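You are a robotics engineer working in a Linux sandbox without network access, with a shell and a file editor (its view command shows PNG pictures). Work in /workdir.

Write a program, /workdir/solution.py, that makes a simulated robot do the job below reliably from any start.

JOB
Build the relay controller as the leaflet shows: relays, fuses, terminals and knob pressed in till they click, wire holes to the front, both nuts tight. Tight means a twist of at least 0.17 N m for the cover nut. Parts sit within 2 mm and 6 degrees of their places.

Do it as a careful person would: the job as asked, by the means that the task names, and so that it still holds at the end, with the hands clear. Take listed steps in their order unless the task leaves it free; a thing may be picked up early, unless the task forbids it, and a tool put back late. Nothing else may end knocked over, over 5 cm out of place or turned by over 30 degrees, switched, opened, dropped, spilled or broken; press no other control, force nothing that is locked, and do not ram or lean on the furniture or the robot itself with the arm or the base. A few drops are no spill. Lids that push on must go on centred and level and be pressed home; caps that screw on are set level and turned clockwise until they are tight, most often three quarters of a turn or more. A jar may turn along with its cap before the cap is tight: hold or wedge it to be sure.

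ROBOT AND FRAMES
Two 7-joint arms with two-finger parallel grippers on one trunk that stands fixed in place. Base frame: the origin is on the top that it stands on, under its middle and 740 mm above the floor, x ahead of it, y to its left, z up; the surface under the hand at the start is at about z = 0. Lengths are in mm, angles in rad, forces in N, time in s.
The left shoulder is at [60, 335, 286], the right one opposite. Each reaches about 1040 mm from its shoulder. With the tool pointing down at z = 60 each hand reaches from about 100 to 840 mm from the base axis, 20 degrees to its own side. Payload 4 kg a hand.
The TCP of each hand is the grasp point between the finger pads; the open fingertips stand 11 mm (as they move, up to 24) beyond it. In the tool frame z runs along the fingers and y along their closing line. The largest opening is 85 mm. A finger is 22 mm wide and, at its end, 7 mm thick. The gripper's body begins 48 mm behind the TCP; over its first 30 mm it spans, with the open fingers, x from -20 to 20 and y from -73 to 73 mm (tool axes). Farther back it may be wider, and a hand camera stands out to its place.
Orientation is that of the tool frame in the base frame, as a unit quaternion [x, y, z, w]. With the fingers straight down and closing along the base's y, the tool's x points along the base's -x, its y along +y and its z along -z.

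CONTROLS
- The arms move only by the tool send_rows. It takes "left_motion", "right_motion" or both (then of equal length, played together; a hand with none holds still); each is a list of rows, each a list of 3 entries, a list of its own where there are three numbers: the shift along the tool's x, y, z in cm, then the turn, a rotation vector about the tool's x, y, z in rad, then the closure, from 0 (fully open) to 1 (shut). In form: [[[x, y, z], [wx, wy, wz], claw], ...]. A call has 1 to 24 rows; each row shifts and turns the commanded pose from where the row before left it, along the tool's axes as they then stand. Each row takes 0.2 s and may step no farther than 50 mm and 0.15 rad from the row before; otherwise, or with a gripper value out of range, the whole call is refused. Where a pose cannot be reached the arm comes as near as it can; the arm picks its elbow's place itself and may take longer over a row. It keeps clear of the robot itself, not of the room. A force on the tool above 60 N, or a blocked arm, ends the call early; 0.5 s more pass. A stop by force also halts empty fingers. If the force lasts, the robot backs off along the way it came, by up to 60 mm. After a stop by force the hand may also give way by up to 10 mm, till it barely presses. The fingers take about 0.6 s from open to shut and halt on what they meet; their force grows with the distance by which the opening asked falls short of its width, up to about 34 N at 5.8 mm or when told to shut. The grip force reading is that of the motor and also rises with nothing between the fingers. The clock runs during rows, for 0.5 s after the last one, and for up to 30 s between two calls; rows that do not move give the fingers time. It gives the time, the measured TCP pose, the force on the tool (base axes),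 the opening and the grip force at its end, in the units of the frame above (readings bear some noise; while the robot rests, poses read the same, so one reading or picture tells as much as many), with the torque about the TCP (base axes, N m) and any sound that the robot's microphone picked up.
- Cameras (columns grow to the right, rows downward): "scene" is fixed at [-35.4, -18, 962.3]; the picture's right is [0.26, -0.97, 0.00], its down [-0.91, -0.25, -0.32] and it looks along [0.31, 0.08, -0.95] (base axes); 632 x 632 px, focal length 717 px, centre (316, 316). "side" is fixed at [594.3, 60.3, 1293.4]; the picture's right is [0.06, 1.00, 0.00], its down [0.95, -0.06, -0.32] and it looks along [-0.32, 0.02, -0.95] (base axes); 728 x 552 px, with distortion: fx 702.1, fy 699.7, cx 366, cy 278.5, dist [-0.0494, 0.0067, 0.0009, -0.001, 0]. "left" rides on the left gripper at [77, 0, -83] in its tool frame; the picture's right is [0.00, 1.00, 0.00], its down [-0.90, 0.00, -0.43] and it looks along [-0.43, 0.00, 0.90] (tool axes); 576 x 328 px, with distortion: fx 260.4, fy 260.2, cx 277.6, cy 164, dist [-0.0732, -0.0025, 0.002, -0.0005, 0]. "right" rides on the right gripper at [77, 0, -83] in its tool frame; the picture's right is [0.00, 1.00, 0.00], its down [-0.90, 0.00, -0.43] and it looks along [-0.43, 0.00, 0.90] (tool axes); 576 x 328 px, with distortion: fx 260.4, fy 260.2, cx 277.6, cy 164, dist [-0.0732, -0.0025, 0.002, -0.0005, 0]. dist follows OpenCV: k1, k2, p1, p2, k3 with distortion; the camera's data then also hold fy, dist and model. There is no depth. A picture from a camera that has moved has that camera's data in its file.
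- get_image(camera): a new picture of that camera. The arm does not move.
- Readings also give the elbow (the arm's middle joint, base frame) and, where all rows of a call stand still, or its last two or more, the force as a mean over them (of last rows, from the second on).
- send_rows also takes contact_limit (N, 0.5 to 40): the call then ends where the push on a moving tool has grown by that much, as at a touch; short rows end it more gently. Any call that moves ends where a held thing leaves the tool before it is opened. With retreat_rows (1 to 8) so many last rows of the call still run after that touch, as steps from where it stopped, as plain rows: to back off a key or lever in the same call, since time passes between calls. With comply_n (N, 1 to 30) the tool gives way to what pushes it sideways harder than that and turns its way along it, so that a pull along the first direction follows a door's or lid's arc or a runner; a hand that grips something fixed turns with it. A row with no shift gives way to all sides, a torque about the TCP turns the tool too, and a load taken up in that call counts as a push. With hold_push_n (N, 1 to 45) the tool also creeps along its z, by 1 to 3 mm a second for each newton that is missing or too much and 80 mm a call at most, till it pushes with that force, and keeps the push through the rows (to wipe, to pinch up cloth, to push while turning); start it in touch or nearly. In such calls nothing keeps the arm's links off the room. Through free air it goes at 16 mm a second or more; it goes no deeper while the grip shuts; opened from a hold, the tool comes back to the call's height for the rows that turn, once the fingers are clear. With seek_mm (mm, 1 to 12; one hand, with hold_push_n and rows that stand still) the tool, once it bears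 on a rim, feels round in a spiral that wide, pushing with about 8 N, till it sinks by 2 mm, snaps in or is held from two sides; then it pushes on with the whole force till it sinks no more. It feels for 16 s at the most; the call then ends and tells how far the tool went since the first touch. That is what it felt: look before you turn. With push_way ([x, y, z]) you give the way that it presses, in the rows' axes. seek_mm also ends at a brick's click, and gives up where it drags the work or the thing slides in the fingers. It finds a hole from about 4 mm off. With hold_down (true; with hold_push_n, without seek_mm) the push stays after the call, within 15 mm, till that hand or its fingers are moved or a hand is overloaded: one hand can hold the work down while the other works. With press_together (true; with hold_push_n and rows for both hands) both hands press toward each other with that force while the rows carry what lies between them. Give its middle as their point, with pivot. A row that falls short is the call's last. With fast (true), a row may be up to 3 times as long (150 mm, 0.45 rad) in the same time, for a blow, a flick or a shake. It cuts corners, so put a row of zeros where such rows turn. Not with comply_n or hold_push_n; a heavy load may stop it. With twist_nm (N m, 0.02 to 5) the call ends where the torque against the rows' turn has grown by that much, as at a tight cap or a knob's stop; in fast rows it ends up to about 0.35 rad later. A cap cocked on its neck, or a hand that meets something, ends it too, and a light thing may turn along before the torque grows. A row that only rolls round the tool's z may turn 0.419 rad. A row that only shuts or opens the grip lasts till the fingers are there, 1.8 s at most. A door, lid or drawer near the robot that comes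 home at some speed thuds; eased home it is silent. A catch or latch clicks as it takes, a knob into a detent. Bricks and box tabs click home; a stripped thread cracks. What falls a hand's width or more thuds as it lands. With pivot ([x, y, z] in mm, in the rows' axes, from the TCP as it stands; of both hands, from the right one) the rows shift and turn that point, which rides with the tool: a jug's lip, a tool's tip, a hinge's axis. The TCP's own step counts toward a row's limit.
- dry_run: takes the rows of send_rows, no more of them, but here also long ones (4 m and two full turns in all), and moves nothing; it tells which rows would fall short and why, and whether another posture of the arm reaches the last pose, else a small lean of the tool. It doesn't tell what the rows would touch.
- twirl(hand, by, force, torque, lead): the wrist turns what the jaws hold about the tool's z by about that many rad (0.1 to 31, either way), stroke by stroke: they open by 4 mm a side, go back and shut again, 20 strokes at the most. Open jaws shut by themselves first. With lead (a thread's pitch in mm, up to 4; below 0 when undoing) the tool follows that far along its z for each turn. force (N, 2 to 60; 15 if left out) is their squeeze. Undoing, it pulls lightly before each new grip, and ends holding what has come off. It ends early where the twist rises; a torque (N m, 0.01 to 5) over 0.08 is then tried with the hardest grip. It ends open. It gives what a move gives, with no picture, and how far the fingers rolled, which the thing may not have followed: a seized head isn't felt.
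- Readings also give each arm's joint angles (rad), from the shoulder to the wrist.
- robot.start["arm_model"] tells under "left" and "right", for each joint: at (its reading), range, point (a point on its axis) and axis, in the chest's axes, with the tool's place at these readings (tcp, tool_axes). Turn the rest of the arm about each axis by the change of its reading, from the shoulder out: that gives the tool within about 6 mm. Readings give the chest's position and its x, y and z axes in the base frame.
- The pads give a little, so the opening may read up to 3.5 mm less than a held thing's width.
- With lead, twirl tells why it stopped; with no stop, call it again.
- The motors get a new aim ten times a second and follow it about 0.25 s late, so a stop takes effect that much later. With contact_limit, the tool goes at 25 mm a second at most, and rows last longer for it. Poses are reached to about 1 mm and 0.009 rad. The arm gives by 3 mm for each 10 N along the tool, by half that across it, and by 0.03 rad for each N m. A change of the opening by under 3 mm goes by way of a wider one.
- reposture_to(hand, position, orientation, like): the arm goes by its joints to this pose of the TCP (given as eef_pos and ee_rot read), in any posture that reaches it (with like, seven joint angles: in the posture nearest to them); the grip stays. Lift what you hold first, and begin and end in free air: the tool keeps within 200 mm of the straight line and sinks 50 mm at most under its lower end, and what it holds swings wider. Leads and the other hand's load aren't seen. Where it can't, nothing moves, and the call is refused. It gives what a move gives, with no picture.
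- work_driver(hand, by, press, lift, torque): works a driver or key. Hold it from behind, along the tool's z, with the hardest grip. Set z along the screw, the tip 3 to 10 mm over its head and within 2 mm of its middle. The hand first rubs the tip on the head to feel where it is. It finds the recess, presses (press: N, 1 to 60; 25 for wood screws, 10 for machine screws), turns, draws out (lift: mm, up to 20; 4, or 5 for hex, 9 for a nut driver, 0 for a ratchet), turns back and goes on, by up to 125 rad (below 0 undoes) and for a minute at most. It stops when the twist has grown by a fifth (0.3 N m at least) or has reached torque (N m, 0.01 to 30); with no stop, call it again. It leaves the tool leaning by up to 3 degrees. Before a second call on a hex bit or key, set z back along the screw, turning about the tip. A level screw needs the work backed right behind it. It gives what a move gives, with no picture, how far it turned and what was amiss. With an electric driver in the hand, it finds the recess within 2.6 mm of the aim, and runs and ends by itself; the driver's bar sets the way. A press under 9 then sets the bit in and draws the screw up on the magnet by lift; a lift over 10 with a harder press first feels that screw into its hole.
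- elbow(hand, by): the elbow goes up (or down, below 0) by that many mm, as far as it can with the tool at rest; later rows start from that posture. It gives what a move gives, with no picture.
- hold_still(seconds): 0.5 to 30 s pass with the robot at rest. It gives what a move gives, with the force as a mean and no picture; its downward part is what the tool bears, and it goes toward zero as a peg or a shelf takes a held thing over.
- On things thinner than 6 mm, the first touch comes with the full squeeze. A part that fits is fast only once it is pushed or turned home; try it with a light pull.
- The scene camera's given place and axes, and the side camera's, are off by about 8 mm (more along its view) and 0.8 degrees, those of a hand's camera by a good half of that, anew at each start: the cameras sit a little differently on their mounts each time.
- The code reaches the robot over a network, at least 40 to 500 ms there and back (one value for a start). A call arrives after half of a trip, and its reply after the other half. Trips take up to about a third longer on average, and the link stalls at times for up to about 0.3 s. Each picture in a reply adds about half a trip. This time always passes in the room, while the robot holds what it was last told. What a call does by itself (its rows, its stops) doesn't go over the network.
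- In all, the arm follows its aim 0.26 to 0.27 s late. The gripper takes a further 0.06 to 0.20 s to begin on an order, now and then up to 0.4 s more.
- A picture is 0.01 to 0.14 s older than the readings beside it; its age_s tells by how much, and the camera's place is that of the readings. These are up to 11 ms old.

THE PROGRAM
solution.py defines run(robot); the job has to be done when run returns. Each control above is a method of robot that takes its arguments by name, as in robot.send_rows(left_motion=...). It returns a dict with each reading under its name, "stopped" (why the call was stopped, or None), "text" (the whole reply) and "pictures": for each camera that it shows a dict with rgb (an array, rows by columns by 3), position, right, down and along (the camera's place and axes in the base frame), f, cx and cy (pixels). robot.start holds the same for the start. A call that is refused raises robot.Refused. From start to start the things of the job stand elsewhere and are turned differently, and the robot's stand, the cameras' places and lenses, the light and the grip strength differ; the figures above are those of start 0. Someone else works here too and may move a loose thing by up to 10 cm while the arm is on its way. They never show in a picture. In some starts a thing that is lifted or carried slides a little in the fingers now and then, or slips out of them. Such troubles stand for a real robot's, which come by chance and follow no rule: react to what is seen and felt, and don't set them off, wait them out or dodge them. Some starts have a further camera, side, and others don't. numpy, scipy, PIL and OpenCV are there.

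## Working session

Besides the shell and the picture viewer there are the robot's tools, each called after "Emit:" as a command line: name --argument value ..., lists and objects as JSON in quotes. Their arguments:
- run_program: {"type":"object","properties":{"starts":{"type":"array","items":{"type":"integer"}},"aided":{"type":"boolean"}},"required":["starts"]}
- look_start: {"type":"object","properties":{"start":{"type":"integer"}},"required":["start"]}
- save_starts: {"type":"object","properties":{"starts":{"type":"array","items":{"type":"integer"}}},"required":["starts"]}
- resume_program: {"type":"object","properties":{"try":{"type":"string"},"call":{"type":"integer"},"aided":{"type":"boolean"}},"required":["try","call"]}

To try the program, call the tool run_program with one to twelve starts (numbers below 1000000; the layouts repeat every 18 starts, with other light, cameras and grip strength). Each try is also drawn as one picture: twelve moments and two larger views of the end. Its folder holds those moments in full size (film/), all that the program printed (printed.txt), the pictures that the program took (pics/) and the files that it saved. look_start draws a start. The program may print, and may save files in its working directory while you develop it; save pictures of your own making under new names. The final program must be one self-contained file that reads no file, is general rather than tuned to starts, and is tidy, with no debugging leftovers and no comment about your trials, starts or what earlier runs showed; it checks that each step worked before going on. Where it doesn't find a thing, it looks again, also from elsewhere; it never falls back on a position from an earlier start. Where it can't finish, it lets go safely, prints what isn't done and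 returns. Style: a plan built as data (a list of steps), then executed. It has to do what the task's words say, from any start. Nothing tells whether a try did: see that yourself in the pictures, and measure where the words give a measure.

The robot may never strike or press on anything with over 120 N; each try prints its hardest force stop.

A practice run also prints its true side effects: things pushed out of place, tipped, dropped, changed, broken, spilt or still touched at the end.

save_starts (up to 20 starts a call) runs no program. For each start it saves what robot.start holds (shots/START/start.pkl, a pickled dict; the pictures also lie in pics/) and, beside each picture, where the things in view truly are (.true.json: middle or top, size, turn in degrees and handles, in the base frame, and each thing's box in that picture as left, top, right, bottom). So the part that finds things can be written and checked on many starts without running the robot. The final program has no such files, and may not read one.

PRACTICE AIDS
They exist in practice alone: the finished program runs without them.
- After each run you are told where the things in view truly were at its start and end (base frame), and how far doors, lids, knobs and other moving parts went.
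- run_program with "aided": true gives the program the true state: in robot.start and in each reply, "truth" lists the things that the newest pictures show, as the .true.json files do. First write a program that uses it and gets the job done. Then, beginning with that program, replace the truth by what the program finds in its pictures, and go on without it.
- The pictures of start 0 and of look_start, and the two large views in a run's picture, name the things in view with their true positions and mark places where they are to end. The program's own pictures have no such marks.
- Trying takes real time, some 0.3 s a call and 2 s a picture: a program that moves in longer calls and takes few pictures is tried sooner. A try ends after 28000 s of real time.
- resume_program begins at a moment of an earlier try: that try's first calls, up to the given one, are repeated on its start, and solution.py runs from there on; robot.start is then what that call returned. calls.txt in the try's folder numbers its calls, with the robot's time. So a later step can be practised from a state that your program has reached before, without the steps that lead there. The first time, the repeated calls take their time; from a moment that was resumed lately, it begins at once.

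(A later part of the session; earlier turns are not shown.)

```bash
cd /workdir && ls && wc -l src/*.py && cat build.sh && cat src/a_geometry.py src/b_models.py
```

```text
__pycache__
build.sh
dev.py
dims2.py
dims3.py
dims4.py
ed.py
explore_base.py
lib.py
main_dev.py
mont.py
pics
res.sh
runs
shots
show.sh
solution.py
src
start0
survey_dims.py
survey_off.py
t.py
t2.py
tmp
truth_tab.py
  105 src/a_geometry.py
  222 src/b_models.py
  280 src/c_vision.py
  298 src/d_scene.py
  236 src/e_hand.py
  132 src/f_grips.py
   18 src/g_plan.py
  372 src/h_job.py
   12 src/i_run.py
  104 src/v0.py
   42 src/x_debug.py
 1821 total
#!/bin/bash
# build.sh [main]  -> solution.py with debug hooks ; build.sh final -> clean
cd /workdir
if [ "$1" = final ]; then cat src/[a-t]_*.py | grep -v '# DBG$' > solution.py
else cat src/[a-t]_*.py src/x_debug.py ${1:-/workdir/main_dev.py} > solution.py; fi
python3 -m py_compile solution.py && wc -l solution.py
import copy
from collections import namedtuple
from contextlib import suppress
from functools import cached_property, lru_cache

import cv2
import numpy as np
from scipy.spatial import ConvexHull, cKDTree
from scipy.spatial.transform import Rotation

# ---------------------------------------------------------------- geometry

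X, Y, Z = np.eye(3)
inv = np.linalg.inv
norm = np.linalg.norm
rad = np.radians


class Trouble(Exception):
    """An attempt at a step has failed; the step may be tried again."""


class Blocked(Trouble):
    """An arm does not get to a pose."""


def unit(v):
    return v / np.sqrt((v * v).sum(-1, keepdims=True) + 1e-18)


def turn(vector):
    return Rotation.from_rotvec(vector).as_matrix()


def turn_vector(R):
    return Rotation.from_matrix(R[:3, :3]).as_rotvec()


def frame(position=(0, 0, 0), R=np.eye(3)):
    T = np.eye(4)
    T[:3, :3] = R
    T[:3, 3] = position
    return T


def level(position, yaw):
    return frame(position, turn(yaw * Z))


def shifted(T, by):
    T = T.copy()
    T[:3, 3] += by
    return T


def apply(T, points):
    return np.asarray(points, float) @ T[:3, :3].T + T[:3, 3]


def yaw_of(T):
    return np.arctan2(T[1, 0] - T[0, 1], T[0, 0] + T[1, 1])


def tilt_of(T):
    return np.arccos(np.clip(T[2, 2], -1, 1))


def gap(A, B):
    """Distance and angle between two poses."""
    return norm(A[:3, 3] - B[:3, 3]), norm(turn_vector(A[:3, :3].T @ B[:3, :3]))


def swing(a, b):
    """The least rotation that takes direction a to direction b."""
    axis = np.cross(a, b)
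    return turn(unit(axis) * np.arctan2(norm(axis), a @ b))


def downward(yaw, lean=0.0):
    """Tool pointing down; at yaw 0 its camera is on the robot's side. Lean lifts the camera."""
    return turn(yaw * Z) @ turn((np.pi + lean) * Y)


def between(A, B, pace, extra=0.0):
    """Poses from A to B, a row apart. The tool turns about the vertical the short way plus extra."""
    spin = yaw_of(B[:3, :3] @ A[:3, :3].T) + extra
    rest = turn_vector(turn(-spin * Z) @ B[:3, :3] @ A[:3, :3].T)
    way = B[:3, 3] - A[:3, 3]
    n = int(np.ceil(max(norm(way) / pace, (abs(spin) + norm(rest)) / 0.145, 1)))
    return [frame(A[:3, 3] + k * way, turn(k * spin * Z) @ turn(k * rest) @ A[:3, :3]) for k in np.arange(1, n + 1) / n]


def skin(solids, step):
    """Points about a step apart all over the surface of convex solids."""
    points = []
    for solid in solids:
        for triangle in solid[ConvexHull(solid).simplices]:
            first = norm(np.roll(triangle, 1, 0) - np.roll(triangle, -1, 0), axis=1).argmin()
            a, b, c = np.roll(triangle, -first, 0)
            u, v = np.meshgrid(*(np.linspace(0, 1, int(length / step) + 2)
                                 for length in (max(norm(b - a), norm(c - a)), norm(c - b))))
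            points.append(a + np.outer(u, b - a) + np.outer(u * v, c - b))
    points = np.vstack(points)
    thinned = points[np.unique(np.round(points / step).astype(int), axis=0, return_index=True)[1]]
    return np.vstack([thinned, *solids])

# ---------------------------------------------------------------- models of the parts
# A part's frame: origin under the middle of its body, x to the controller's back, z up.


class Shape:
    """The edges that a thing shows in pictures, and the boxes and upright rods that it fills."""

    def __init__(self, step=1.5):
        self.step = step
        self.edges = np.zeros((0, 13))  # point, direction, normals of both faces, drawn on one face
        self.boxes, self.rods = [], []

    def line(self, a, b, face, other, drawn=False):
        a, b = np.array(a, float), np.array(b, float)
        length = norm(b - a)
        n = max(1, int((length - 1) / self.step))
        shares = (0.5 + (np.arange(n) + 0.5) / n * (length - 1)) / length
        rows = [[*(a + k * (b - a)), *unit(b - a), *face, *other, drawn] for k in shares]
        self.edges = np.vstack([self.edges, rows])
        return self

    def patch(self, middle, u, v):
        """A rectangle on a face, given by its two half sides; u x v points out of the face."""
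        middle = np.array(middle, float)
        for a, b in ((u, v), (-u, v), (v, u), (-v, u)):
            self.line(middle + a - b, middle + a + b, unit(np.cross(u, v)), unit(a), True)
        return self

    def ring(self, x, y, radius, z, face=Z, drawn=True):
        n = int(np.clip(2 * np.pi * radius / self.step, 8, 36))
        outs = [np.array([np.cos(a), np.sin(a), 0]) for a in np.arange(n) * 2 * np.pi / n]
        rows = [[*(radius * o + (x, y, z)), *np.cross(Z, o), *face, *o, drawn] for o in outs]
        self.edges = np.vstack([self.edges, rows])
        return self

    def box(self, x, y, dx, dy, low, high, foot=True):
        self.boxes.append([[x - dx / 2, y - dy / 2, low], [x + dx / 2, y + dy / 2, high]])
        half_x, half_y = dx / 2 * X, dy / 2 * Y
        for a, b in ((half_x, half_y), (half_y, -half_x), (-half_x, -half_y), (-half_y, half_x)):
            m = a + (x, y, 0)
            self.line(m - b + high * Z, m + b + high * Z, Z, unit(a))
            if foot:
                self.line(m - b + low * Z, m + b + low * Z, -Z, unit(a))
            if foot and high - low > 5:
                self.line(m + b + low * Z, m + b + high * Z, unit(a), unit(b))
        return self

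    def rod(self, x, y, radius, low, high):
        self.rods.append([x, y, radius, low, high])
        return self.ring(x, y, radius, high, Z, False).ring(x, y, radius, low, -Z, False)

    def blades(self, places):
        for x, y in places:
            for face in (X, -X):
                for side in (Y, -Y):
                    self.line(side + (x, y, -4), side + (x, y, 0), face, side, True)
        return self

    def joined(self, other, at, edges=True):
        """This shape with another one standing at a place in it."""
        both = Shape(self.step)
        moved = other.edges + np.r_[at, np.zeros(10)]
        both.edges = np.vstack([self.edges, moved]) if edges else self.edges
        both.boxes = self.boxes + [np.add(box, at) for box in other.boxes]
        both.rods = self.rods + [np.add(rod, [at[0], at[1], 0, at[2], at[2]]) for rod in other.rods]
        return both

    def hulls(self):
        """The corner points of each solid."""
        around = np.arange(12) * np.pi / 6
        return [corners(*box) for box in self.boxes] + [
            np.array([(x + r * np.cos(a), y + r * np.sin(a), z) for a in around for z in (low, high)])
            for x, y, r, low, high in self.rods]

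    def hides(self, eye, points):
        ways = unit(eye - points)
        ways[abs(ways) < 1e-9] = 1e-9
        hidden = np.zeros(len(points), bool)
        for low, high in self.boxes:
            a, b = (np.add(low, 0.05) - points) / ways, (np.add(high, -0.05) - points) / ways
            hidden |= np.maximum(a, b).min(1) > np.maximum(np.minimum(a, b).max(1), 0) + 0.1
        flat = (ways[:, :2] ** 2).sum(1)
        for x, y, r, low, high in self.rods:
            off = points[:, :2] - (x, y)
            mid = -(off * ways[:, :2]).sum(1) / flat
            half = np.sqrt(np.maximum(mid ** 2 - ((off ** 2).sum(1) - (r - 0.05) ** 2) / flat, 0))
            a, b = (low + 0.05 - points[:, 2]) / ways[:, 2], (high - 0.05 - points[:, 2]) / ways[:, 2]
            enter = np.maximum(np.maximum(mid - half, np.minimum(a, b)), 0)
            hidden |= np.minimum(mid + half, np.maximum(a, b)) > enter + 0.1
        return hidden

    def seen_from(self, eye):
        """Visible edge points, their directions and, on the outline, the outward direction."""
        rows = [self.edges]
        for x, y, r, low, high in self.rods:
            towards = np.arctan2(eye[1] - y, eye[0] - x)
            angle = np.arccos(r / max(np.hypot(eye[0] - x, eye[1] - y), r))
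            heights = np.arange(low + 1, high - 0.5, self.step)
            for c, s in ((np.cos(a), np.sin(a)) for a in (towards + angle, towards - angle)):
                row = [x + r * c, y + r * s, 0, 0, 0, 1, np.cos(towards), np.sin(towards), 0, c, s, 0, 2]
                rows.append(row + np.outer(heights, np.arange(13) == 2))
        rows = np.vstack(rows)
        sight = unit(eye - rows[:, :3])
        a, b, drawn = (sight * rows[:, 6:9]).sum(1), (sight * rows[:, 9:12]).sum(1), rows[:, 12]
        near, far = np.maximum(a, b), np.minimum(a, b)
        shown = np.where(drawn > 0, a > 0.15, (near > 0.15) & ((far < 0) | (far > 0.2)))
        shown &= ~self.hides(eye, rows[:, :3])
        outline = (drawn == 2) | ((drawn == 0) & (far < 0))
        across = np.cross(rows[:, 3:6], sight)
        side = np.sign((across * (rows[:, 9:12] + (drawn == 0)[:, None] * rows[:, 6:9])).sum(1))
        return rows[shown, :3], rows[shown, 3:6], (across * (side * outline)[:, None])[shown]


def corners(low, high):
    return np.array([(x, y, z) for x in (low[0], high[0]) for y in (low[1], high[1]) for z in (low[2], high[2])])


PINS = [(36, 52), (36, -52), (-36, 62), (-36, -62)]
STUDS = [(0, 68), (0, -68)]
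SHAFT = (0, -38)
PIN_TOP, STUD_TOP, SHAFT_TOP, SOCKET_TOP = 19.0, 69.0, 57.0, 9.0
SOCKETS = {"relay": [(0, -9), (0, 18), (0, 45)], "blue fuse": [(36, -30)], "red fuse": [(36, 0)],
           "green terminal": [(-35, -26), (-35, 26)], "supply terminal": [(35, 30)]}
SIZES = {"spacer": (12, 12, 12), "nut": (24, 24, 14), "knob": (20.8, 20.8, 16.3), "relay": (16, 20, 29),
         "blue fuse": (9, 20, 25), "red fuse": (9, 20, 25), "green terminal": (14, 28, 26),
         "supply terminal": (14, 16.5, 26), "board": (92, 148, 9), "cover": (104, 160, 58)}
WIRE_HOLES = {"green terminal": (-9.75, -3.25, 3.25, 9.75), "supply terminal": (-3.6, 3.6)}
ROUND = ("spacer", "nut", "knob")


def plate_shape():
    shape = Shape(2.5).box(0, 0, 116, 174, -8, 0, foot=False)
    shape.line((-54, -30, 0), (-54, 30, 0), Z, X, True)
    for x, y in PINS:
        shape.rod(x, y, 2.4, 0, PIN_TOP)
    for x, y in STUDS:
        shape.rod(x, y, 2.9, 0, STUD_TOP)
    return shape


def board_shape():
    """The board's origin is on its upper face."""
    shape = Shape(2.5).box(0, 0, 92, 148, -1.6, 0, foot=False)
    for places, radius in ((PINS, 2.85), (STUDS, 3.5)):
        for x, y in places:
            shape.ring(x, y, radius, 0)
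    for kind, places in SOCKETS.items():
        dx, dy, _ = SIZES[kind]
        for x, y in places:
            shape.box(x, y, dx + 4.7, dy + 4.7, 0, SOCKET_TOP)
    return shape.box(*SHAFT, 14, 14, 0, 12).rod(*SHAFT, 3, 12, SHAFT_TOP)


def cover_shape():
    shape = Shape(3.0).box(0, 0, 104, 160, 0, 28.5).box(0, 0, 45, 160, 28.5, 58)
    shape.patch((0, 16, 58), 15 * X, 33 * Y).ring(*SHAFT, 4, 58)
    for x, y in STUDS:
        shape.ring(x, y, 3.5, 58)
    for kind, places in SOCKETS.items():
        dx, dy, _ = SIZES[kind]
        for x, y in places if kind != "relay" else ():
            shape.patch((x, y, 28.5), (dx / 2 + 1.5) * X, (dy / 2 + 1.5) * Y)
    return shape


def small_shape(kind):
    dx, dy, dz = SIZES[kind]
    if kind in ROUND:
        shape = Shape().rod(0, 0, dx / 2, 0, dz).ring(0, 0, 7.2 if kind == "knob" else 3, dz)
        return shape.ring(0, 0, 3, 0, -Z)
    shape = Shape().box(0, 0, dx, dy, 0, dz)
    for y in WIRE_HOLES.get(kind, ()):
        shape.patch((-dx / 2, y, 19), 2.4 * Z, 1.9 * Y).ring(1.5, y, 2.1, dz)
    rows = {"relay": (-5, 0, 5), "green terminal": (-7.7, -2.6, 2.6, 7.7), "supply terminal": (-2.6, 2.6)}
    return shape.blades([(x, y) for x in ((-3, 3) if kind == "relay" else (0,)) for y in rows.get(kind, (-5, 5))])


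SHAPES = {kind: small_shape(kind) for kind in SIZES if kind not in ("board", "cover")}
SHAPES.update(plate=plate_shape(), board=board_shape(), cover=cover_shape())


@lru_cache(None)
def assembly(fitted, shown=None):
    """The plate with the fitted parts, given as (kind, place); only the shown kinds keep their edges."""
    shape = Shape()
    for kind, place in (("plate", (0, 0, 0)),) + fitted:
        shape = shape.joined(SHAPES[kind], place, shown is None or kind in shown)
    return shape


def fingertip(opening):
    """How far the fingertips stand beyond the TCP."""
    return np.sqrt(57.15 ** 2 - (opening / 2 - 5) ** 2) - 33.15


def gripper_solids(opening):
    """The corner points of the convex pieces of a gripper and its wrist, in the tool frame."""
    tip, inner = fingertip(opening), opening / 2
    outlines = [(11, [(inner, tip), (inner + 7.3, tip), (inner + 7.3, tip - 38), (inner, tip - 38)]),
                (11, [(inner + 7, tip - 6.5), (inner + 12.5, tip - 6.5), (inner + 12.5, tip - 40), (inner + 7, tip - 40)]),
                (14, [(inner + 1, tip - 38), (inner + 13, tip - 39), (inner + 30, tip - 44), (inner + 31, tip - 55)]),
                (19, [(inner + 1, tip - 42), (inner + 14, tip - 42), (20, -80), (7, -80)]),
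                (19, [(inner + 20, tip - 47), (inner + 31, tip - 47), (68, -68), (68, -92), (50, -88)])]
    solids = [np.array([(x, s * y, z) for x in (-half, half) for y, z in outline])
              for half, outline in outlines for s in (1, -1)]
    return solids + [corners((-20, -36, -80), (20, 36, -48)), corners((-40, -42, -150), (40, 42, -80)),
                     corners((-58, -20, -125), (-38, 20, -78)), corners((38, -17, -120), (98, 17, -80)),
                     corners((-48, -48, -360), (48, 48, -150))]


@lru_cache(None)
def gripper_skin(opening):
    """Surface points of the fingers, and of the rest of the gripper."""
    solids = gripper_solids(opening)
    return skin(solids[:10], 3), np.vstack([skin(solids[10:-1], 8), skin(solids[-1:], 20)])


@lru_cache(None)
def shape_skin(shape, step):
    return skin(shape.hulls(), step)
```

```bash
cd /workdir && cat src/c_vision.py
```

```text
# ---------------------------------------------------------------- pictures

MOUNT = frame((77, 0, -83), np.array([(0, 1, 0), (-0.9029, 0, -0.4298), (-0.4298, 0, 0.9029)]).T)
GAMMA = 2.2
LYING = np.array([0, 0, 0.5, 30, 30, 0.01])  # how far a pose may be off: three turns, three shifts
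STANDING = np.array([0, 0, 0.5, 30, 30, 30])
FREE = np.array([0.5, 0.5, 0.5, 30, 30, 30])


def ramp(values, low, high):
    return np.clip((values - low) / (high - low), 0, 1)


def filled(shape, outlines):
    mask = np.zeros(shape, np.uint8)
    for outline in outlines:
        cv2.fillConvexPoly(mask, cv2.convexHull(np.round(outline).astype(np.int32)), 1)
    return mask


class View:
    """A picture from a hand camera. The lens object holds that camera's calibration."""

    def __init__(self, picture, lens, opening):
        self.lens, self.opening = lens, opening
        self.rgb = picture["rgb"].astype(np.float32)
        self.light = cv2.GaussianBlur((self.rgb / 255) ** GAMMA, (0, 0), 0.6)
        u, _, v = np.linalg.svd(np.array([picture[axis] for axis in ("right", "down", "along")], float).T)
        self.tool = frame(picture["position"], u @ v) @ inv(MOUNT)
        self.focal = np.array([picture["f"], picture.get("fy", picture["f"])], float)
        self.centre = np.array([picture["cx"], picture["cy"]], float)
        self.warp = np.array(picture.get("dist", np.zeros(5)), float)
        self.size = np.array(self.rgb.shape[1::-1])
        fingers = [apply(self.tool_pose, solid) for solid in gripper_solids(opening)[:10]]
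        self.inside = np.pad(np.ones(self.size[::-1] - 6, bool), 3)
        self.clear = self.inside & ~self.covered(fingers, lens.doubt)
        self.cache = {}

    @property
    def tool_pose(self):
        return shifted(self.tool, self.lens.offset)

    @property
    def pose(self):
        return self.tool_pose @ self.lens.mount

    @property
    def eye(self):
        return self.pose[:3, 3]

    def distort(self, xy):
        k1, k2, p1, p2, k3 = self.warp
        x, y = xy[..., 0], xy[..., 1]
        r = np.minimum(x * x + y * y, 3)
        gain = 1 + r * (k1 + r * (k2 + r * k3))
        return np.stack([x * gain + 2 * p1 * x * y + p2 * (r + 2 * x * x),
                         y * gain + 2 * p2 * x * y + p1 * (r + 2 * y * y)], -1)

    def project(self, points):
        pose = self.pose
        q = (points - pose[:3, 3]) @ pose[:3, :3]
        return self.distort(q[..., :2] / np.maximum(q[..., 2:], 5)) * self.focal + self.centre

    def ray(self, pixels):
        xy = seen = (np.asarray(pixels, float) - self.centre) / self.focal
        for _ in range(8):
            xy = xy + seen - self.distort(xy)
        return unit(np.concatenate([xy, np.ones_like(xy[..., :1])], -1) @ self.pose[:3, :3].T)

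    def at_height(self, pixels, z):
        ray = self.ray(pixels)
        return self.eye + ray * (z - self.eye[2]) / np.minimum(ray[..., 2:], -0.05)

    def pick(self, image, pixels):
        index = np.minimum(np.maximum(pixels + 0.5, 0), self.size - 1).astype(int)
        return image[index[..., 1], index[..., 0]]

    def shows(self, points):
        return self.pick(self.clear, self.project(points))

    def covered(self, solids, margin):
        mask = filled(self.size[::-1], [self.project(solid) for solid in solids])
        return cv2.dilate(mask, np.ones((2 * margin + 1,) * 2, np.uint8)) > 0

    def without(self, solids, margin=2):
        """The same picture with these solids masked out."""
        view = copy.copy(self)
        view.clear = self.clear & ~self.covered(solids, margin)
        return view

    def with_fingers(self):
        """The same picture with nothing masked out, to see what lies between the fingers."""
        view = copy.copy(self)
        view.clear = self.inside
        return view

    def colour(self, name):
        """How much each pixel looks like that colour, from 0 to 1."""
        if "hsv" not in self.cache:
            balanced = cv2.GaussianBlur(self.rgb, (0, 0), 0.6) * self.lens.balance / 255
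            self.cache["hsv"] = cv2.split(cv2.cvtColor(balanced, cv2.COLOR_RGB2HSV))
        if name not in self.cache:
            self.cache[name] = COLOURS[name](*self.cache["hsv"]).astype(np.float32)
        return self.cache[name]

    def evidence(self, colour, low, high):
        """For 16 outward directions, how well each pixel of a cut-out suits an inner edge, then an outline."""
        cut = np.ix_(*(np.clip(np.arange(low[i], high[i]), 0, self.size[i] - 1) for i in (1, 0)))
        dv, du = np.gradient(cv2.GaussianBlur(self.rgb[cut], (0, 0), 0.9), axis=(0, 1))
        uu, uv, vv = (du * du).sum(2), (du * dv).sum(2), (dv * dv).sum(2)
        peak = cv2.dilate(np.sqrt(uu + vv), np.ones((5, 5))) + 4
        slopes = [np.sqrt(np.maximum(c * c * uu + 2 * c * s * uv + s * s * vv, 0)) for c, s in COMPASS[:8]]
        edges = np.stack([np.maximum(slopes[i] - 0.6 * slopes[i - 4], 0) / peak for i in range(8)] * 2)
        if colour is None:
            return np.concatenate([edges, edges])
        dv, du = np.gradient(cv2.GaussianBlur(self.colour(colour)[cut], (0, 0), 1.2))
        steps = np.stack([np.clip(-4 * (c * du + s * dv), -0.5, 1) for c, s in COMPASS])
        return np.concatenate([edges, 0.6 * (edges + steps)])

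    def edges_of(self, shape, T):
        """Visible edge points: in the room, in the picture, their normals there, and outline flags."""
        points, directions, outward = shape.seen_from(apply(inv(T), self.eye))
        points = apply(T, points)
        pixels, ahead, beside = self.project(points + np.array([0 * outward, directions, outward]) @ T[:3, :3].T / 10)
        normals = unit(ahead - pixels)[:, ::-1] * (1, -1)
        normals[((beside - pixels) * normals).sum(1) < 0] *= -1
        keep = self.pick(self.clear, pixels)
        return points[keep], pixels[keep], normals[keep], outward.any(1)[keep]

    def misfit(self, shape, T, reach):
        """Edge points, their distance (px) from the picture's edges, its change per mm, and weights."""
        points, pixels, normals, _ = self.edges_of(shape, T)
        if not len(points):
            return points, np.zeros(0), np.zeros((0, 3)), np.zeros(0)
        steps = np.arange(-reach - 1, reach + 1.01, 0.5)
        across = pixels[:, None] + normals[:, None] * steps[:, None]
        along = 0.7 * normals[:, None, ::-1] * (1, -1)
        profile = sum(cv2.remap(self.light, (across + s * along).astype(np.float32), None, cv2.INTER_CUBIC)
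                      for s in (1, -1)) / 2
        slope = norm(profile[:, 2:] - profile[:, :-2], axis=2)
        shown = 255 * np.maximum(profile, 0) ** (1 / GAMMA)
        contrast = norm(shown[:, 3:-1] - shown[:, 1:-3], axis=2)
        peaks = (slope[:, 1:-1] >= slope[:, 2:]) & (slope[:, 1:-1] > slope[:, :-2])
        merit = peaks * np.minimum(contrast, 15 + contrast / 3) * np.exp(-(steps[2:-2] / reach) ** 2)
        i, k = np.arange(len(points)), merit.argmax(1)
        a, b, c = slope[i, k], slope[i, k + 1], slope[i, k + 2]
        weights = ramp(contrast[i, k], 3, 18) * peaks[i, k]
        found = steps[k + 2] + np.clip(0.25 * (a - c) / np.minimum(a - 2 * b + c, -1e-9), -0.5, 0.5)
        change = ((self.project(points + 0.01 * np.eye(3)[:, None]) - pixels) * normals).sum(2).T
        return points, -found, change / 0.01, weights


class Lens:
    """What has been learned of one hand camera: its true mount and its colour balance."""

    def __init__(self):
        self.mount = MOUNT
        self.offset = np.zeros(3)  # of the tool's reading from where the camera's data put the tool
        self.balance = np.ones(3, np.float32)
        self.doubt = 14  # pixels kept clear around the fingers

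    def balance_on(self, views, plate):
        """The dark mat around the plate serves as a grey card."""
        ring = apply(plate, [(x, y, -8) for x in range(-90, 91, 5) for y in range(-115, 116, 5) if abs(x) > 70 or abs(y) > 100])
        pixels = np.vstack([view.pick(view.rgb, view.project(ring[view.shows(ring)])) for view in views])
        grey = pixels[(np.ptp(pixels, axis=1) < 0.25 * pixels.max(1)) & (pixels.max(1) < 135)]
        if len(grey) > 50:
            middle = np.median(grey, 0)
            self.balance = ((78 * middle.mean()) ** 0.5 / middle).astype(np.float32)
        for view in views:
            view.cache.clear()


def hue_near(hue, middle, width):
    return ramp(abs((hue - middle + 180) % 360 - 180), width + 6, width - 2)


COMPASS = np.array([(np.cos(a), np.sin(a)) for a in np.arange(16) * np.pi / 8], np.float32)
COLOURS = {
    "orange": lambda h, s, v: hue_near(h, 31, 11) * ramp(s, 0.3, 0.48) * ramp(v, 0.1, 0.18),
    "stripe": lambda h, s, v: hue_near(h, 20, 12) * ramp(s, 0.2, 0.4) * ramp(v, 0.25, 0.4),
    "red": lambda h, s, v: hue_near(h, 0, 11) * ramp(s, 0.3, 0.48) * ramp(v, 0.1, 0.18),
    "green": lambda h, s, v: hue_near(h, 130, 32) * ramp(s, 0.14, 0.3) * ramp(v, 0.08, 0.16),
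    "blue": lambda h, s, v: hue_near(h, 232, 17) * ramp(s, 0.2, 0.4) * ramp(v, 0.1, 0.18),
    "pink": lambda h, s, v: hue_near(h, 0, 22) * ramp(s, 0.06, 0.12) * ramp(s, 0.42, 0.34) * ramp(v, 0.4, 0.5),
    "pale": lambda h, s, v: ramp(v, 0.33, 0.5) * np.maximum(ramp(s, 0.16, 0.08), hue_near(h, 60, 35) * ramp(s, 0.32, 0.24)),
    "grey": lambda h, s, v: ramp(v, 0.48, 0.4) * ramp(s, 0.22, 0.14),
    "black": lambda h, s, v: ramp(v, 0.28, 0.18) * ramp(s * v, 0.08, 0.05),
}
COLOUR_OF = {"spacer": "pale", "nut": None, "knob": "black", "relay": "orange", "blue fuse": "blue",
             "red fuse": "red", "green terminal": "green", "supply terminal": "black", "board": None,
             "cover": "pale", "plate": None}


def blobs(mask, least):
    """The pixel lists of a mask's connected patches."""
    count, labels, stats, _ = cv2.connectedComponentsWithStats(mask.astype(np.uint8))
    return [np.argwhere(labels[y:y + h, x:x + w] == i)[:, ::-1] + (x, y)
            for i, (x, y, w, h, area) in enumerate(stats) if i and area >= least]


def moved_by(T, twist):
    return frame(T[:3, 3] + twist[3:], turn(twist[:3]) @ T[:3, :3])


def robust(misses, weights, reach):
    return weights / (1 + (misses / max(0.35, reach / 4)) ** 2)


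def fit(views, shape, T, slack, reaches=(4, 3, 2, 2, 2), axes=np.eye(3)):
    """The pose near T at which the shape's edges lie on those of the pictures."""
    basis = np.kron(np.eye(2), axes) * slack
    state = np.zeros(6)
    for reach in reaches:
        H, g = 0.5 * np.eye(6), 0.5 * state
        for view in views:
            points, misses, change, weights = view.misfit(shape, T, reach)
            J = np.hstack([np.cross(points - T[:3, 3], change), change]) @ basis
            weights = robust(misses, weights, reach)
            H, g = H + J.T @ (J * weights[:, None]), g + J.T @ (weights * misses)
        step = -np.linalg.solve(H, g)
        state, T = state + step, moved_by(T, basis @ step)
    return T


def support(views, shape, T):
    """The share of the shape's visible edges that the pictures bear out."""
    misfits = [view.misfit(shape, T, 2) for view in views]
    borne = np.concatenate([np.sqrt(weights) * ramp(abs(misses), 1.1, 0.5) for _, misses, _, weights in misfits])
    return float(borne.sum() / max(len(borne), 20))


def match(views, shape, colour, poses, radius, axes=np.eye(3)[:2]):
    """Slides each pose along two axes to where it suits the pictures best; gives (score, pose), best first."""
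    middle = np.mean([apply(T, shape.edges[:, :3].mean(0)) for T in poses], 0)
    step = min(norm(middle - view.eye) / view.focal[0] for view in views)
    reach = np.arange(-np.ceil(radius / step), np.ceil(radius / step) + 1) * step
    shifts = np.stack(np.meshgrid(reach, reach), -1).reshape(-1, 2) @ axes
    totals, counts = np.zeros((len(poses), len(shifts))), np.full(len(poses), 10.0)
    for view in views:
        edges = [view.edges_of(shape, T) for T in poses]
        everywhere = np.vstack([pixels for _, pixels, _, _ in edges])
        if not len(everywhere):
            continue
        moves = np.round(np.clip(view.project(middle + shifts) - view.project(middle), -99, 99)).astype(int)
        low = (everywhere.min(0) + moves.min(0)).astype(int) - 4
        maps = view.evidence(colour, low, (everywhere.max(0) + moves.max(0)).astype(int) + 5)
        strides = np.array([1, maps.shape[2]])
        for i, (_, pixels, normals, outline) in enumerate(edges):
            way = np.round(np.arctan2(normals[:, 1], normals[:, 0]) * 8 / np.pi).astype(int) % 16 + 16 * outline
            index = way * maps[0].size + (np.round(pixels).astype(int) - low) @ strides
            totals[i] += maps.ravel()[index[:, None] + moves @ strides].sum(0)
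            counts[i] += len(pixels)
    found = [(total.max() / count, shifted(T, shifts[total.argmax()])) for total, count, T in zip(totals, counts, poses)]
    return sorted(found, key=lambda entry: -entry[0])


def calibrate(lens, views, shape, seen, height):
    """Fits a camera's mount and the pose of a level thing at a known height to what several views suggest."""
    marks = np.vstack(shape.hulls())
    sightings = [apply(inv(view.pose) @ T, marks) for view, T in zip(views, seen)]
    T = shifted(seen[0], (height - seen[0][2, 3]) * Z)
    for reach in (0, 0, 0, 5, 4, 3, 3, 2, 2, 2):
        H, g = np.diag([1e3] * 3 + [0.01] * 3 + [1e12, 1e12, 1, 0.001, 0.001, 1e9]), np.zeros(12)
        for view, sighting in zip(views, sightings):
            if reach:
                points, misses, change, weights = view.misfit(shape, T, reach)
                weights = robust(misses, weights, reach)
            else:
                points, change = np.repeat(apply(T, marks), 3, 0), np.tile(np.eye(3), (len(marks), 1))
                misses = (apply(T, marks) - apply(view.pose, sighting)).ravel()
                weights = np.ones(len(misses))
            R = view.pose[:3, :3]
            J = np.hstack([-np.cross(points - view.eye, change) @ R, -change @ R,
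                           np.cross(points - T[:3, 3], change), change])
            H, g = H + J.T @ (J * weights[:, None]), g + J.T @ (weights * misses)
        step = -np.linalg.solve(H, g)
        lens.mount, T = lens.mount @ frame(step[3:6], turn(step[:3])), moved_by(T, step[6:])
    return T
```

```bash
cd /workdir && cat src/d_scene.py
```

```text
# ---------------------------------------------------------------- what lies where

MAT_TOP, PAD_TOP, PLATE_TOP = 8.0, 14.0, 15.8
MAP_CORNER, MAP_SIZE = np.array([-100, -620]), np.array([850, 1280])  # 1 mm cells
SMALL = [kind for kind in SIZES if kind not in ("board", "cover")]
LEAST_SCORE = 0.45
ROBOT = [corners((-100, -50, 0), (50, 50, 75)), corners((-100, -28, 0), (62, 28, 130)), corners((-60, -20, 0), (5, 20, 900)),
         corners((0, 275, 0), (120, 385, 700)), corners((0, -385, 0), (120, -275, 700))]


class Thing:
    """A loose part as last seen."""

    def __init__(self, kind, pose, score=1.0):
        self.kind, self.pose, self.score = kind, pose, score
        self.shape = SHAPES[kind]

    @property
    def middle(self):
        return apply(self.pose, (0, 0, SIZES[self.kind][2] / 2))

    def solids(self):
        return solids_of(self.shape, self.pose)


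def solids_of(shape, T):
    return [apply(T, hull) for hull in shape.hulls()]


def cells(points):
    """Row and column of the height map under each point."""
    index = np.clip(np.round(np.asarray(points)[..., :2] - MAP_CORNER), 0, MAP_SIZE - 1).astype(int)
    return index[..., 0], index[..., 1]


def raised(heights, points):
    """A copy of a height map that reaches up to these points, which lie about a cell apart."""
    tops = np.zeros_like(heights)
    np.maximum.at(tops, cells(points), points[:, 2])
    return np.maximum(heights, cv2.morphologyEx(tops, cv2.MORPH_CLOSE, np.ones((3, 3))))


def with_slabs(heights, slabs):
    """A copy of a height map with flat-topped solids standing in it."""
    for slab in slabs:
        heights = np.maximum(heights, filled(heights.shape, [np.stack(cells(slab)[::-1], 1)]) * np.float32(slab[:, 2].max()))
    return heights


def widened(heights, margin):
    return cv2.dilate(heights, cv2.getStructuringElement(cv2.MORPH_ELLIPSE if margin < 5 else cv2.MORPH_RECT, (2 * margin + 1,) * 2))


def clearance(heights, T, points):
    """How high the lowest of the points of a thing at T is above a height map."""
    points = apply(T, points)
    return (points[:, 2] - heights[cells(points)]).min()


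def resting_poses(kind, spot, toppled):
    """The ways in which a small part may stand on the floor at that spot, or else lie there."""
    dx, dy, dz = SIZES[kind]
    on_front, on_back, upset, on_left, on_right = (turn(rad(v)) for v in (-90 * Y, 90 * Y, 180 * Y, -90 * X, 90 * X))
    sweep = 1 if kind in ROUND else 360 if kind in WIRE_HOLES else 180
    if not toppled:
        rests = [(np.eye(3), dz, sweep)]
    elif kind in ("spacer", "nut"):
        rests = [(on_back, dx, 180)]
    else:
        rests = [(upset, dz, sweep), (on_back, dx, 360)] + [(on_left, dy, 360)] * (kind != "knob")
        rests += [(on_front, dx, 360), (on_right, dy, 360)] * (kind in WIRE_HOLES)
    return [level(spot + height / 2 * Z, yaw) @ frame(R=R) @ frame((0, 0, -dz / 2))
            for R, height, sweep in rests for yaw in rad(np.arange(0, sweep, 15))]


def score_of(views, shape, colour, T):
    return 0.6 * match(views, shape, colour, [T], 0.1)[0][0] + 0.4 * support(views, shape, T)


def best_pose(views, kind, poses, radius, slack=LYING, keep=4, shape=None):
    """The best of some guesses once slid and fitted to the pictures, as a Thing; None if none is good."""
    shape, colour, things = shape or SHAPES[kind], COLOUR_OF[kind], []
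    for _, T in match(views, shape, colour, poses, radius)[:keep] if poses else ():
        T = match(views, shape, colour, [T], 4)[0][1]
        T = fit(views, shape, T, slack, (3, 2, 2) if kind in SMALL else (5, 4, 3, 3, 2, 2))
        things.append(Thing(kind, T, score_of(views, shape, colour, T) - 0.04 * round(1 - T[2, 2])))
    return best_of(things)


def best_of(things):
    return max((thing for thing in things if thing and thing.score > LEAST_SCORE), key=lambda t: t.score, default=None)


def patches(view, mask, z, least, most, length=np.inf):
    """The patches of a mask, laid on the plane at height z, whose area (mm2) and length are in range."""
    found = []
    for pixels in blobs(mask & view.clear, 5):
        points = view.at_height(pixels, z)
        a, b = view.at_height(pixels.mean(0) + np.eye(2), z) - view.at_height(pixels.mean(0), z)
        if least < len(pixels) * norm(np.cross(a, b)) < most and np.ptp(points, axis=0).max() < length:
            found.append((pixels.mean(0), points))
    return found


def closed(mask, size):
    return cv2.morphologyEx(mask.astype(np.uint8), cv2.MORPH_CLOSE, np.ones((size, size), np.uint8)) > 0


def main_axis(points):
    return np.linalg.svd(points - points.mean(0), full_matrices=False)[2][0]


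def see_plate(view, build):
    """The plate with what is built on it, found by its orange stripe."""
    found = []
    for z in (PLATE_TOP - 8, PLATE_TOP, PLATE_TOP + 8):
        for _, points in patches(view, view.colour("stripe") > 0.4, z, 50, 500, 75):
            axis = main_axis(points)
            if np.ptp(points @ axis) > 35 and np.ptp(points @ np.cross(axis, Z)) < 14:
                poses = [level(points.mean(0), yaw) @ frame((56, 0, 0))
                         for yaw in np.arctan2(axis[1], axis[0]) + rad(np.array([-92, -90, -88, 88, 90, 92]))]
                poses = [T for T in poses if view.shows(apply(T, build.edges[:, :3] * (1, 1, 0))).mean() > 0.55]
                found.append(best_pose([view], "plate", poses, 9, STANDING, 1, build))
    return best_of(found)


def see_cover(view):
    """The cover, found by its dark label in a pale field."""
    value = cv2.GaussianBlur(view.rgb[..., 1], (0, 0), 1)
    dark = value < 0.72 * cv2.dilate(value, np.ones((25, 25)))
    poses = []
    for _, points in patches(view, closed(dark, 3) & (view.colour("blue") < 0.5), 66, 900, 2600, 85):
        axis = main_axis(points)
        if np.ptp(points @ axis) > 50 and np.ptp(points @ np.cross(axis, Z)) < 42:
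            for yaw in np.arctan2(axis[1], axis[0]) + rad(np.array([-94, -90, -86, 86, 90, 94])):
                poses.append(level(points.mean(0), yaw) @ frame((0, -16, -58)))
    return best_pose([view], "cover", poses, 13, STANDING, 2)


def see_board(view):
    """The board, found by its two green sockets; it may lie tilted."""
    sockets = [points.mean(0) for _, points in patches(view, closed(view.colour("green") > 0.4, 5), 24, 150, 1100, 50)]
    tilts = [turn(rad(size) * np.array([np.cos(a), np.sin(a), 0]))
             for size, n in ((0, 1), (7, 6), (14, 12)) for a in np.arange(n) * 2 * np.pi / n]
    return best_of(best_pose([view], "board", [
        level((a + b) / 2, np.arctan2(*(a - b)[1::-1]) + spin) @ frame(R=R) @ frame((35, 0, -6))
        for R in tilts for spin in rad(np.array([-92, -88, 88, 92]))], 11, FREE, 6)
        for i, a in enumerate(sockets) for b in sockets[:i] if 42 < norm(a - b) < 59)


class Scene:
    """The table as far as it is known: the ground, the loose parts and the controller so far."""

    def __init__(self):
        self.ground, self.mapped = with_slabs(np.zeros(MAP_SIZE, np.float32), ROBOT), False
        self.things = []
        self.plate = None
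        self.fitted = ()

    def all_of(self, kind):
        return [thing for thing in self.things if thing.kind == kind]

    @property
    def build(self):
        return assembly(self.fitted)

    def heights(self, things=None):
        placed = [(thing.shape, thing.pose) for thing in (self.things if things is None else things)]
        if self.plate is not None:
            placed += [(SHAPES[kind], self.plate @ frame(place)) for kind, place in (("plate", (0, 0, 0)),) + self.fitted]
        return raised(self.ground, np.vstack([np.zeros((0, 3))] + [apply(T, shape_skin(shape, 0.9)) for shape, T in placed]))

    def free_spots(self, thing):
        """Spots of level ground with room all round to set a thing down, the handiest first."""
        heights = self.heights([other for other in self.things if other is not thing])
        room = sum(cv2.distanceTransform((heights == z).astype(np.uint8), cv2.DIST_L2, 3) for z in (0, MAT_TOP))
        tall = cv2.distanceTransform((heights < 35).astype(np.uint8), cv2.DIST_L2, 3)
        x, y = np.indices(MAP_SIZE) + MAP_CORNER[:, None, None]
        merit = np.minimum(room, 50) + 0.4 * np.minimum(tall, 130) - 0.08 * np.hypot(2 * (x - 300), y - thing.middle[1])
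        merit[(room < 32) | (x < 150) | (x > 480) | (abs(y) > 470)] = -np.inf
        for _ in range(3):
            at = np.unravel_index(merit.argmax(), merit.shape)
            if merit[at] > -np.inf:
                yield np.array([x[at], y[at], heights[at]], float)
            merit[np.hypot(x - x[at], y - y[at]) < 150] = -np.inf

    def large_things(self):
        return [thing for thing in self.things if thing.kind not in SMALL]

    def large_solids(self):
        return solids_of(self.build, self.plate) + [solid for thing in self.large_things() for solid in thing.solids()]

    def map_ground(self, views):
        """Enters the mat, the foam and the standing leaflet into the height map."""
        grid = np.stack(np.meshgrid(np.arange(70, 700, 1.0), np.arange(-560, 620, 1.0), indexing="ij"), -1)

        def regions(colour, z, close, trim):
            votes, seen = np.zeros((2, *grid.shape[:2]))
            for view in views:
                pixels = view.project(np.dstack([grid, np.full(grid.shape[:2], z)]))
                free = view.pick(view.without(self.large_solids(), 3).clear, pixels)
                weight = free / (1e4 + ((grid - view.eye[:2]) ** 2).sum(2)) ** 2
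                votes += weight * cv2.remap(view.colour(colour), pixels.astype(np.float32), None, cv2.INTER_LINEAR)
                seen += weight
            mask = closed(votes > 0.5 * seen, close).astype(np.uint8)
            mask = cv2.morphologyEx(mask, cv2.MORPH_OPEN, np.ones((trim, trim), np.uint8))
            return sorted((grid[p[:, 1], p[:, 0]].astype(np.float32) for p in blobs(mask, 120)), key=len)[::-1]

        def slab(points, top):
            return np.c_[cv2.boxPoints(cv2.minAreaRect(points)), np.full(4, top)]

        slabs = [slab(points, MAT_TOP) for points in regions("grey", MAT_TOP, 3, 9)[:1]]
        slabs += [slab(points, PLATE_TOP if i else PAD_TOP) for i, points in enumerate(regions("pink", PAD_TOP, 3, 3))]
        self.ground = with_slabs(np.zeros_like(self.ground), ROBOT + slabs)
        for points in regions("pale", 0, 9, 19)[:1]:
            if len(points) > 5000:
                self.add_leaflet(cv2.convexHull(points)[:, 0])

    def add_leaflet(self, outline):
        """The leaflet rises steeply from its foot, the long side of its outline that faces the robot."""
        sides = np.roll(outline, -1, 0) - outline
        along = unit(sides[np.argmax(-sides[:, 1] - abs(sides[:, 0]))])
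        back = np.array([-along[1], along[0]])
        foot = (outline @ back).min()
        ends = outline[outline @ back < foot + 15] @ along
        x, y = np.indices(MAP_SIZE, np.float32) + MAP_CORNER[:, None, None]
        behind, beside = x * back[0] + y * back[1] - foot, x * along[0] + y * along[1]
        within = (beside > ends.min() - 12) & (beside < ends.max() + 12)
        self.ground = np.maximum(self.ground, within * np.clip(1.6 * behind + 4, 0, 260)).astype(np.float32)

    def sight(self, views, kinds, near=None, radius=np.inf, sure=0.62):
        """The small parts of these kinds that the pictures agree on, best first.
        Where a standing part scores as sure, no lying one is tried."""
        floor = self.heights(self.large_things())
        views = [view.without(self.large_solids()[1:], 1) for view in views]
        suspects, found = [], []
        for kind in kinds:
            spots = [landing(view, pixel, floor, kind) for view in views for pixel in clues(view, kind)]
            spots = [spot for spot in spots if spot is not None and (near is None or norm((spot - near)[:2]) < radius)]
            while spots:
                spot = np.mean([other for other in spots if norm(other - spots[0]) < 12], 0)
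                spots = [other for other in spots[1:] if norm(other - spot) > 9]
                witnesses = [view for view in views if view.shows(spot + corners((-9, -9, 0), (9, 9, 15))).mean() > 0.7]
                if witnesses:
                    suspects.append((kind, spot, sorted(witnesses, key=lambda view: norm(view.eye - spot))[:3]))
        for toppled in (False, True):
            for kind, spot, witnesses in suspects:
                if not any(thing.score > sure and norm((thing.middle - spot)[:2]) < 12 for thing in found):
                    levels = np.unique(np.round(floor[cells(spot + 7 * np.array([0 * X, X, -X, Y, -Y]))]))
                    poses = [T for z in levels[levels < spot[2] + 9][-2:] for T in resting_poses(kind, np.r_[spot[:2], z], toppled)]
                    found += filter(None, [best_pose(witnesses, kind, poses, 8, keep=4 if toppled else 3)])
        kept = []
        for thing in sorted(found, key=lambda thing: -thing.score):
            points = apply(thing.pose, shape_skin(thing.shape, 3))
            buried = (points[:, 2] < floor[cells(points)] - 4).mean() > 0.12
            if not buried and not any(overlap(thing, other) for other in kept):
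                kept.append(thing)
        return kept

    def sight_large(self, views, kind, guesses=()):
        """The board or the cover as these pictures show it; None if they do not."""
        slack = FREE if kind == "board" else STANDING
        thing = best_pose(views, kind, list(guesses), 12, slack, 1)
        if not thing or thing.score < 0.55:
            first = best_of(map(see_board if kind == "board" else see_cover, views))
            seeing = first and [view for view in views if view.shows(first.solids()[0]).mean() > 0.4]
            thing = best_of([thing, best_pose(seeing, kind, [first.pose], 4, slack) or first if seeing else first])
        return thing


def clues(view, kind):
    """Pixels at which a small part of this kind may be."""
    dx, dy, dz = SIZES[kind]
    if kind == "nut":
        value = view.rgb.max(2).astype(np.uint8)
        stands_out = abs(value.astype(int) - cv2.medianBlur(value, 61)) > 20
        masks = [stands_out & (view.colour("pale") > 0.3), view.colour("pale") > 0.5]
    else:
        masks = [view.colour(colour) > 0.5 for colour in (("red", "black") if kind == "knob" else (COLOUR_OF[kind],))]
    return [pixel for mask in masks
            for pixel, _ in patches(view, closed(mask, 3), 20, 0.3 * dx * dy, 2.8 * dy * dz, 1.7 * norm(SIZES[kind]))]


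def landing(view, pixel, floor, kind):
    """The spot of floor under a part that is seen at this pixel."""
    heights = np.arange(75.0, -1, -1)
    line = view.at_height(np.tile(pixel, (len(heights), 1)), heights[:, None] + 0.55 * SIZES[kind][2])
    under = floor[cells(line)]
    i = np.argmax(under >= heights)
    if i > 0 and under[i] < 17 and 70 < line[i, 0] < 700 and abs(line[i, 1]) < 600:
        return np.r_[line[i, :2], under[i]]
    return None


def overlap(a, b):
    return norm((a.middle - b.middle)[:2]) < (min(SIZES[a.kind]) + min(SIZES[b.kind])) / 2
```

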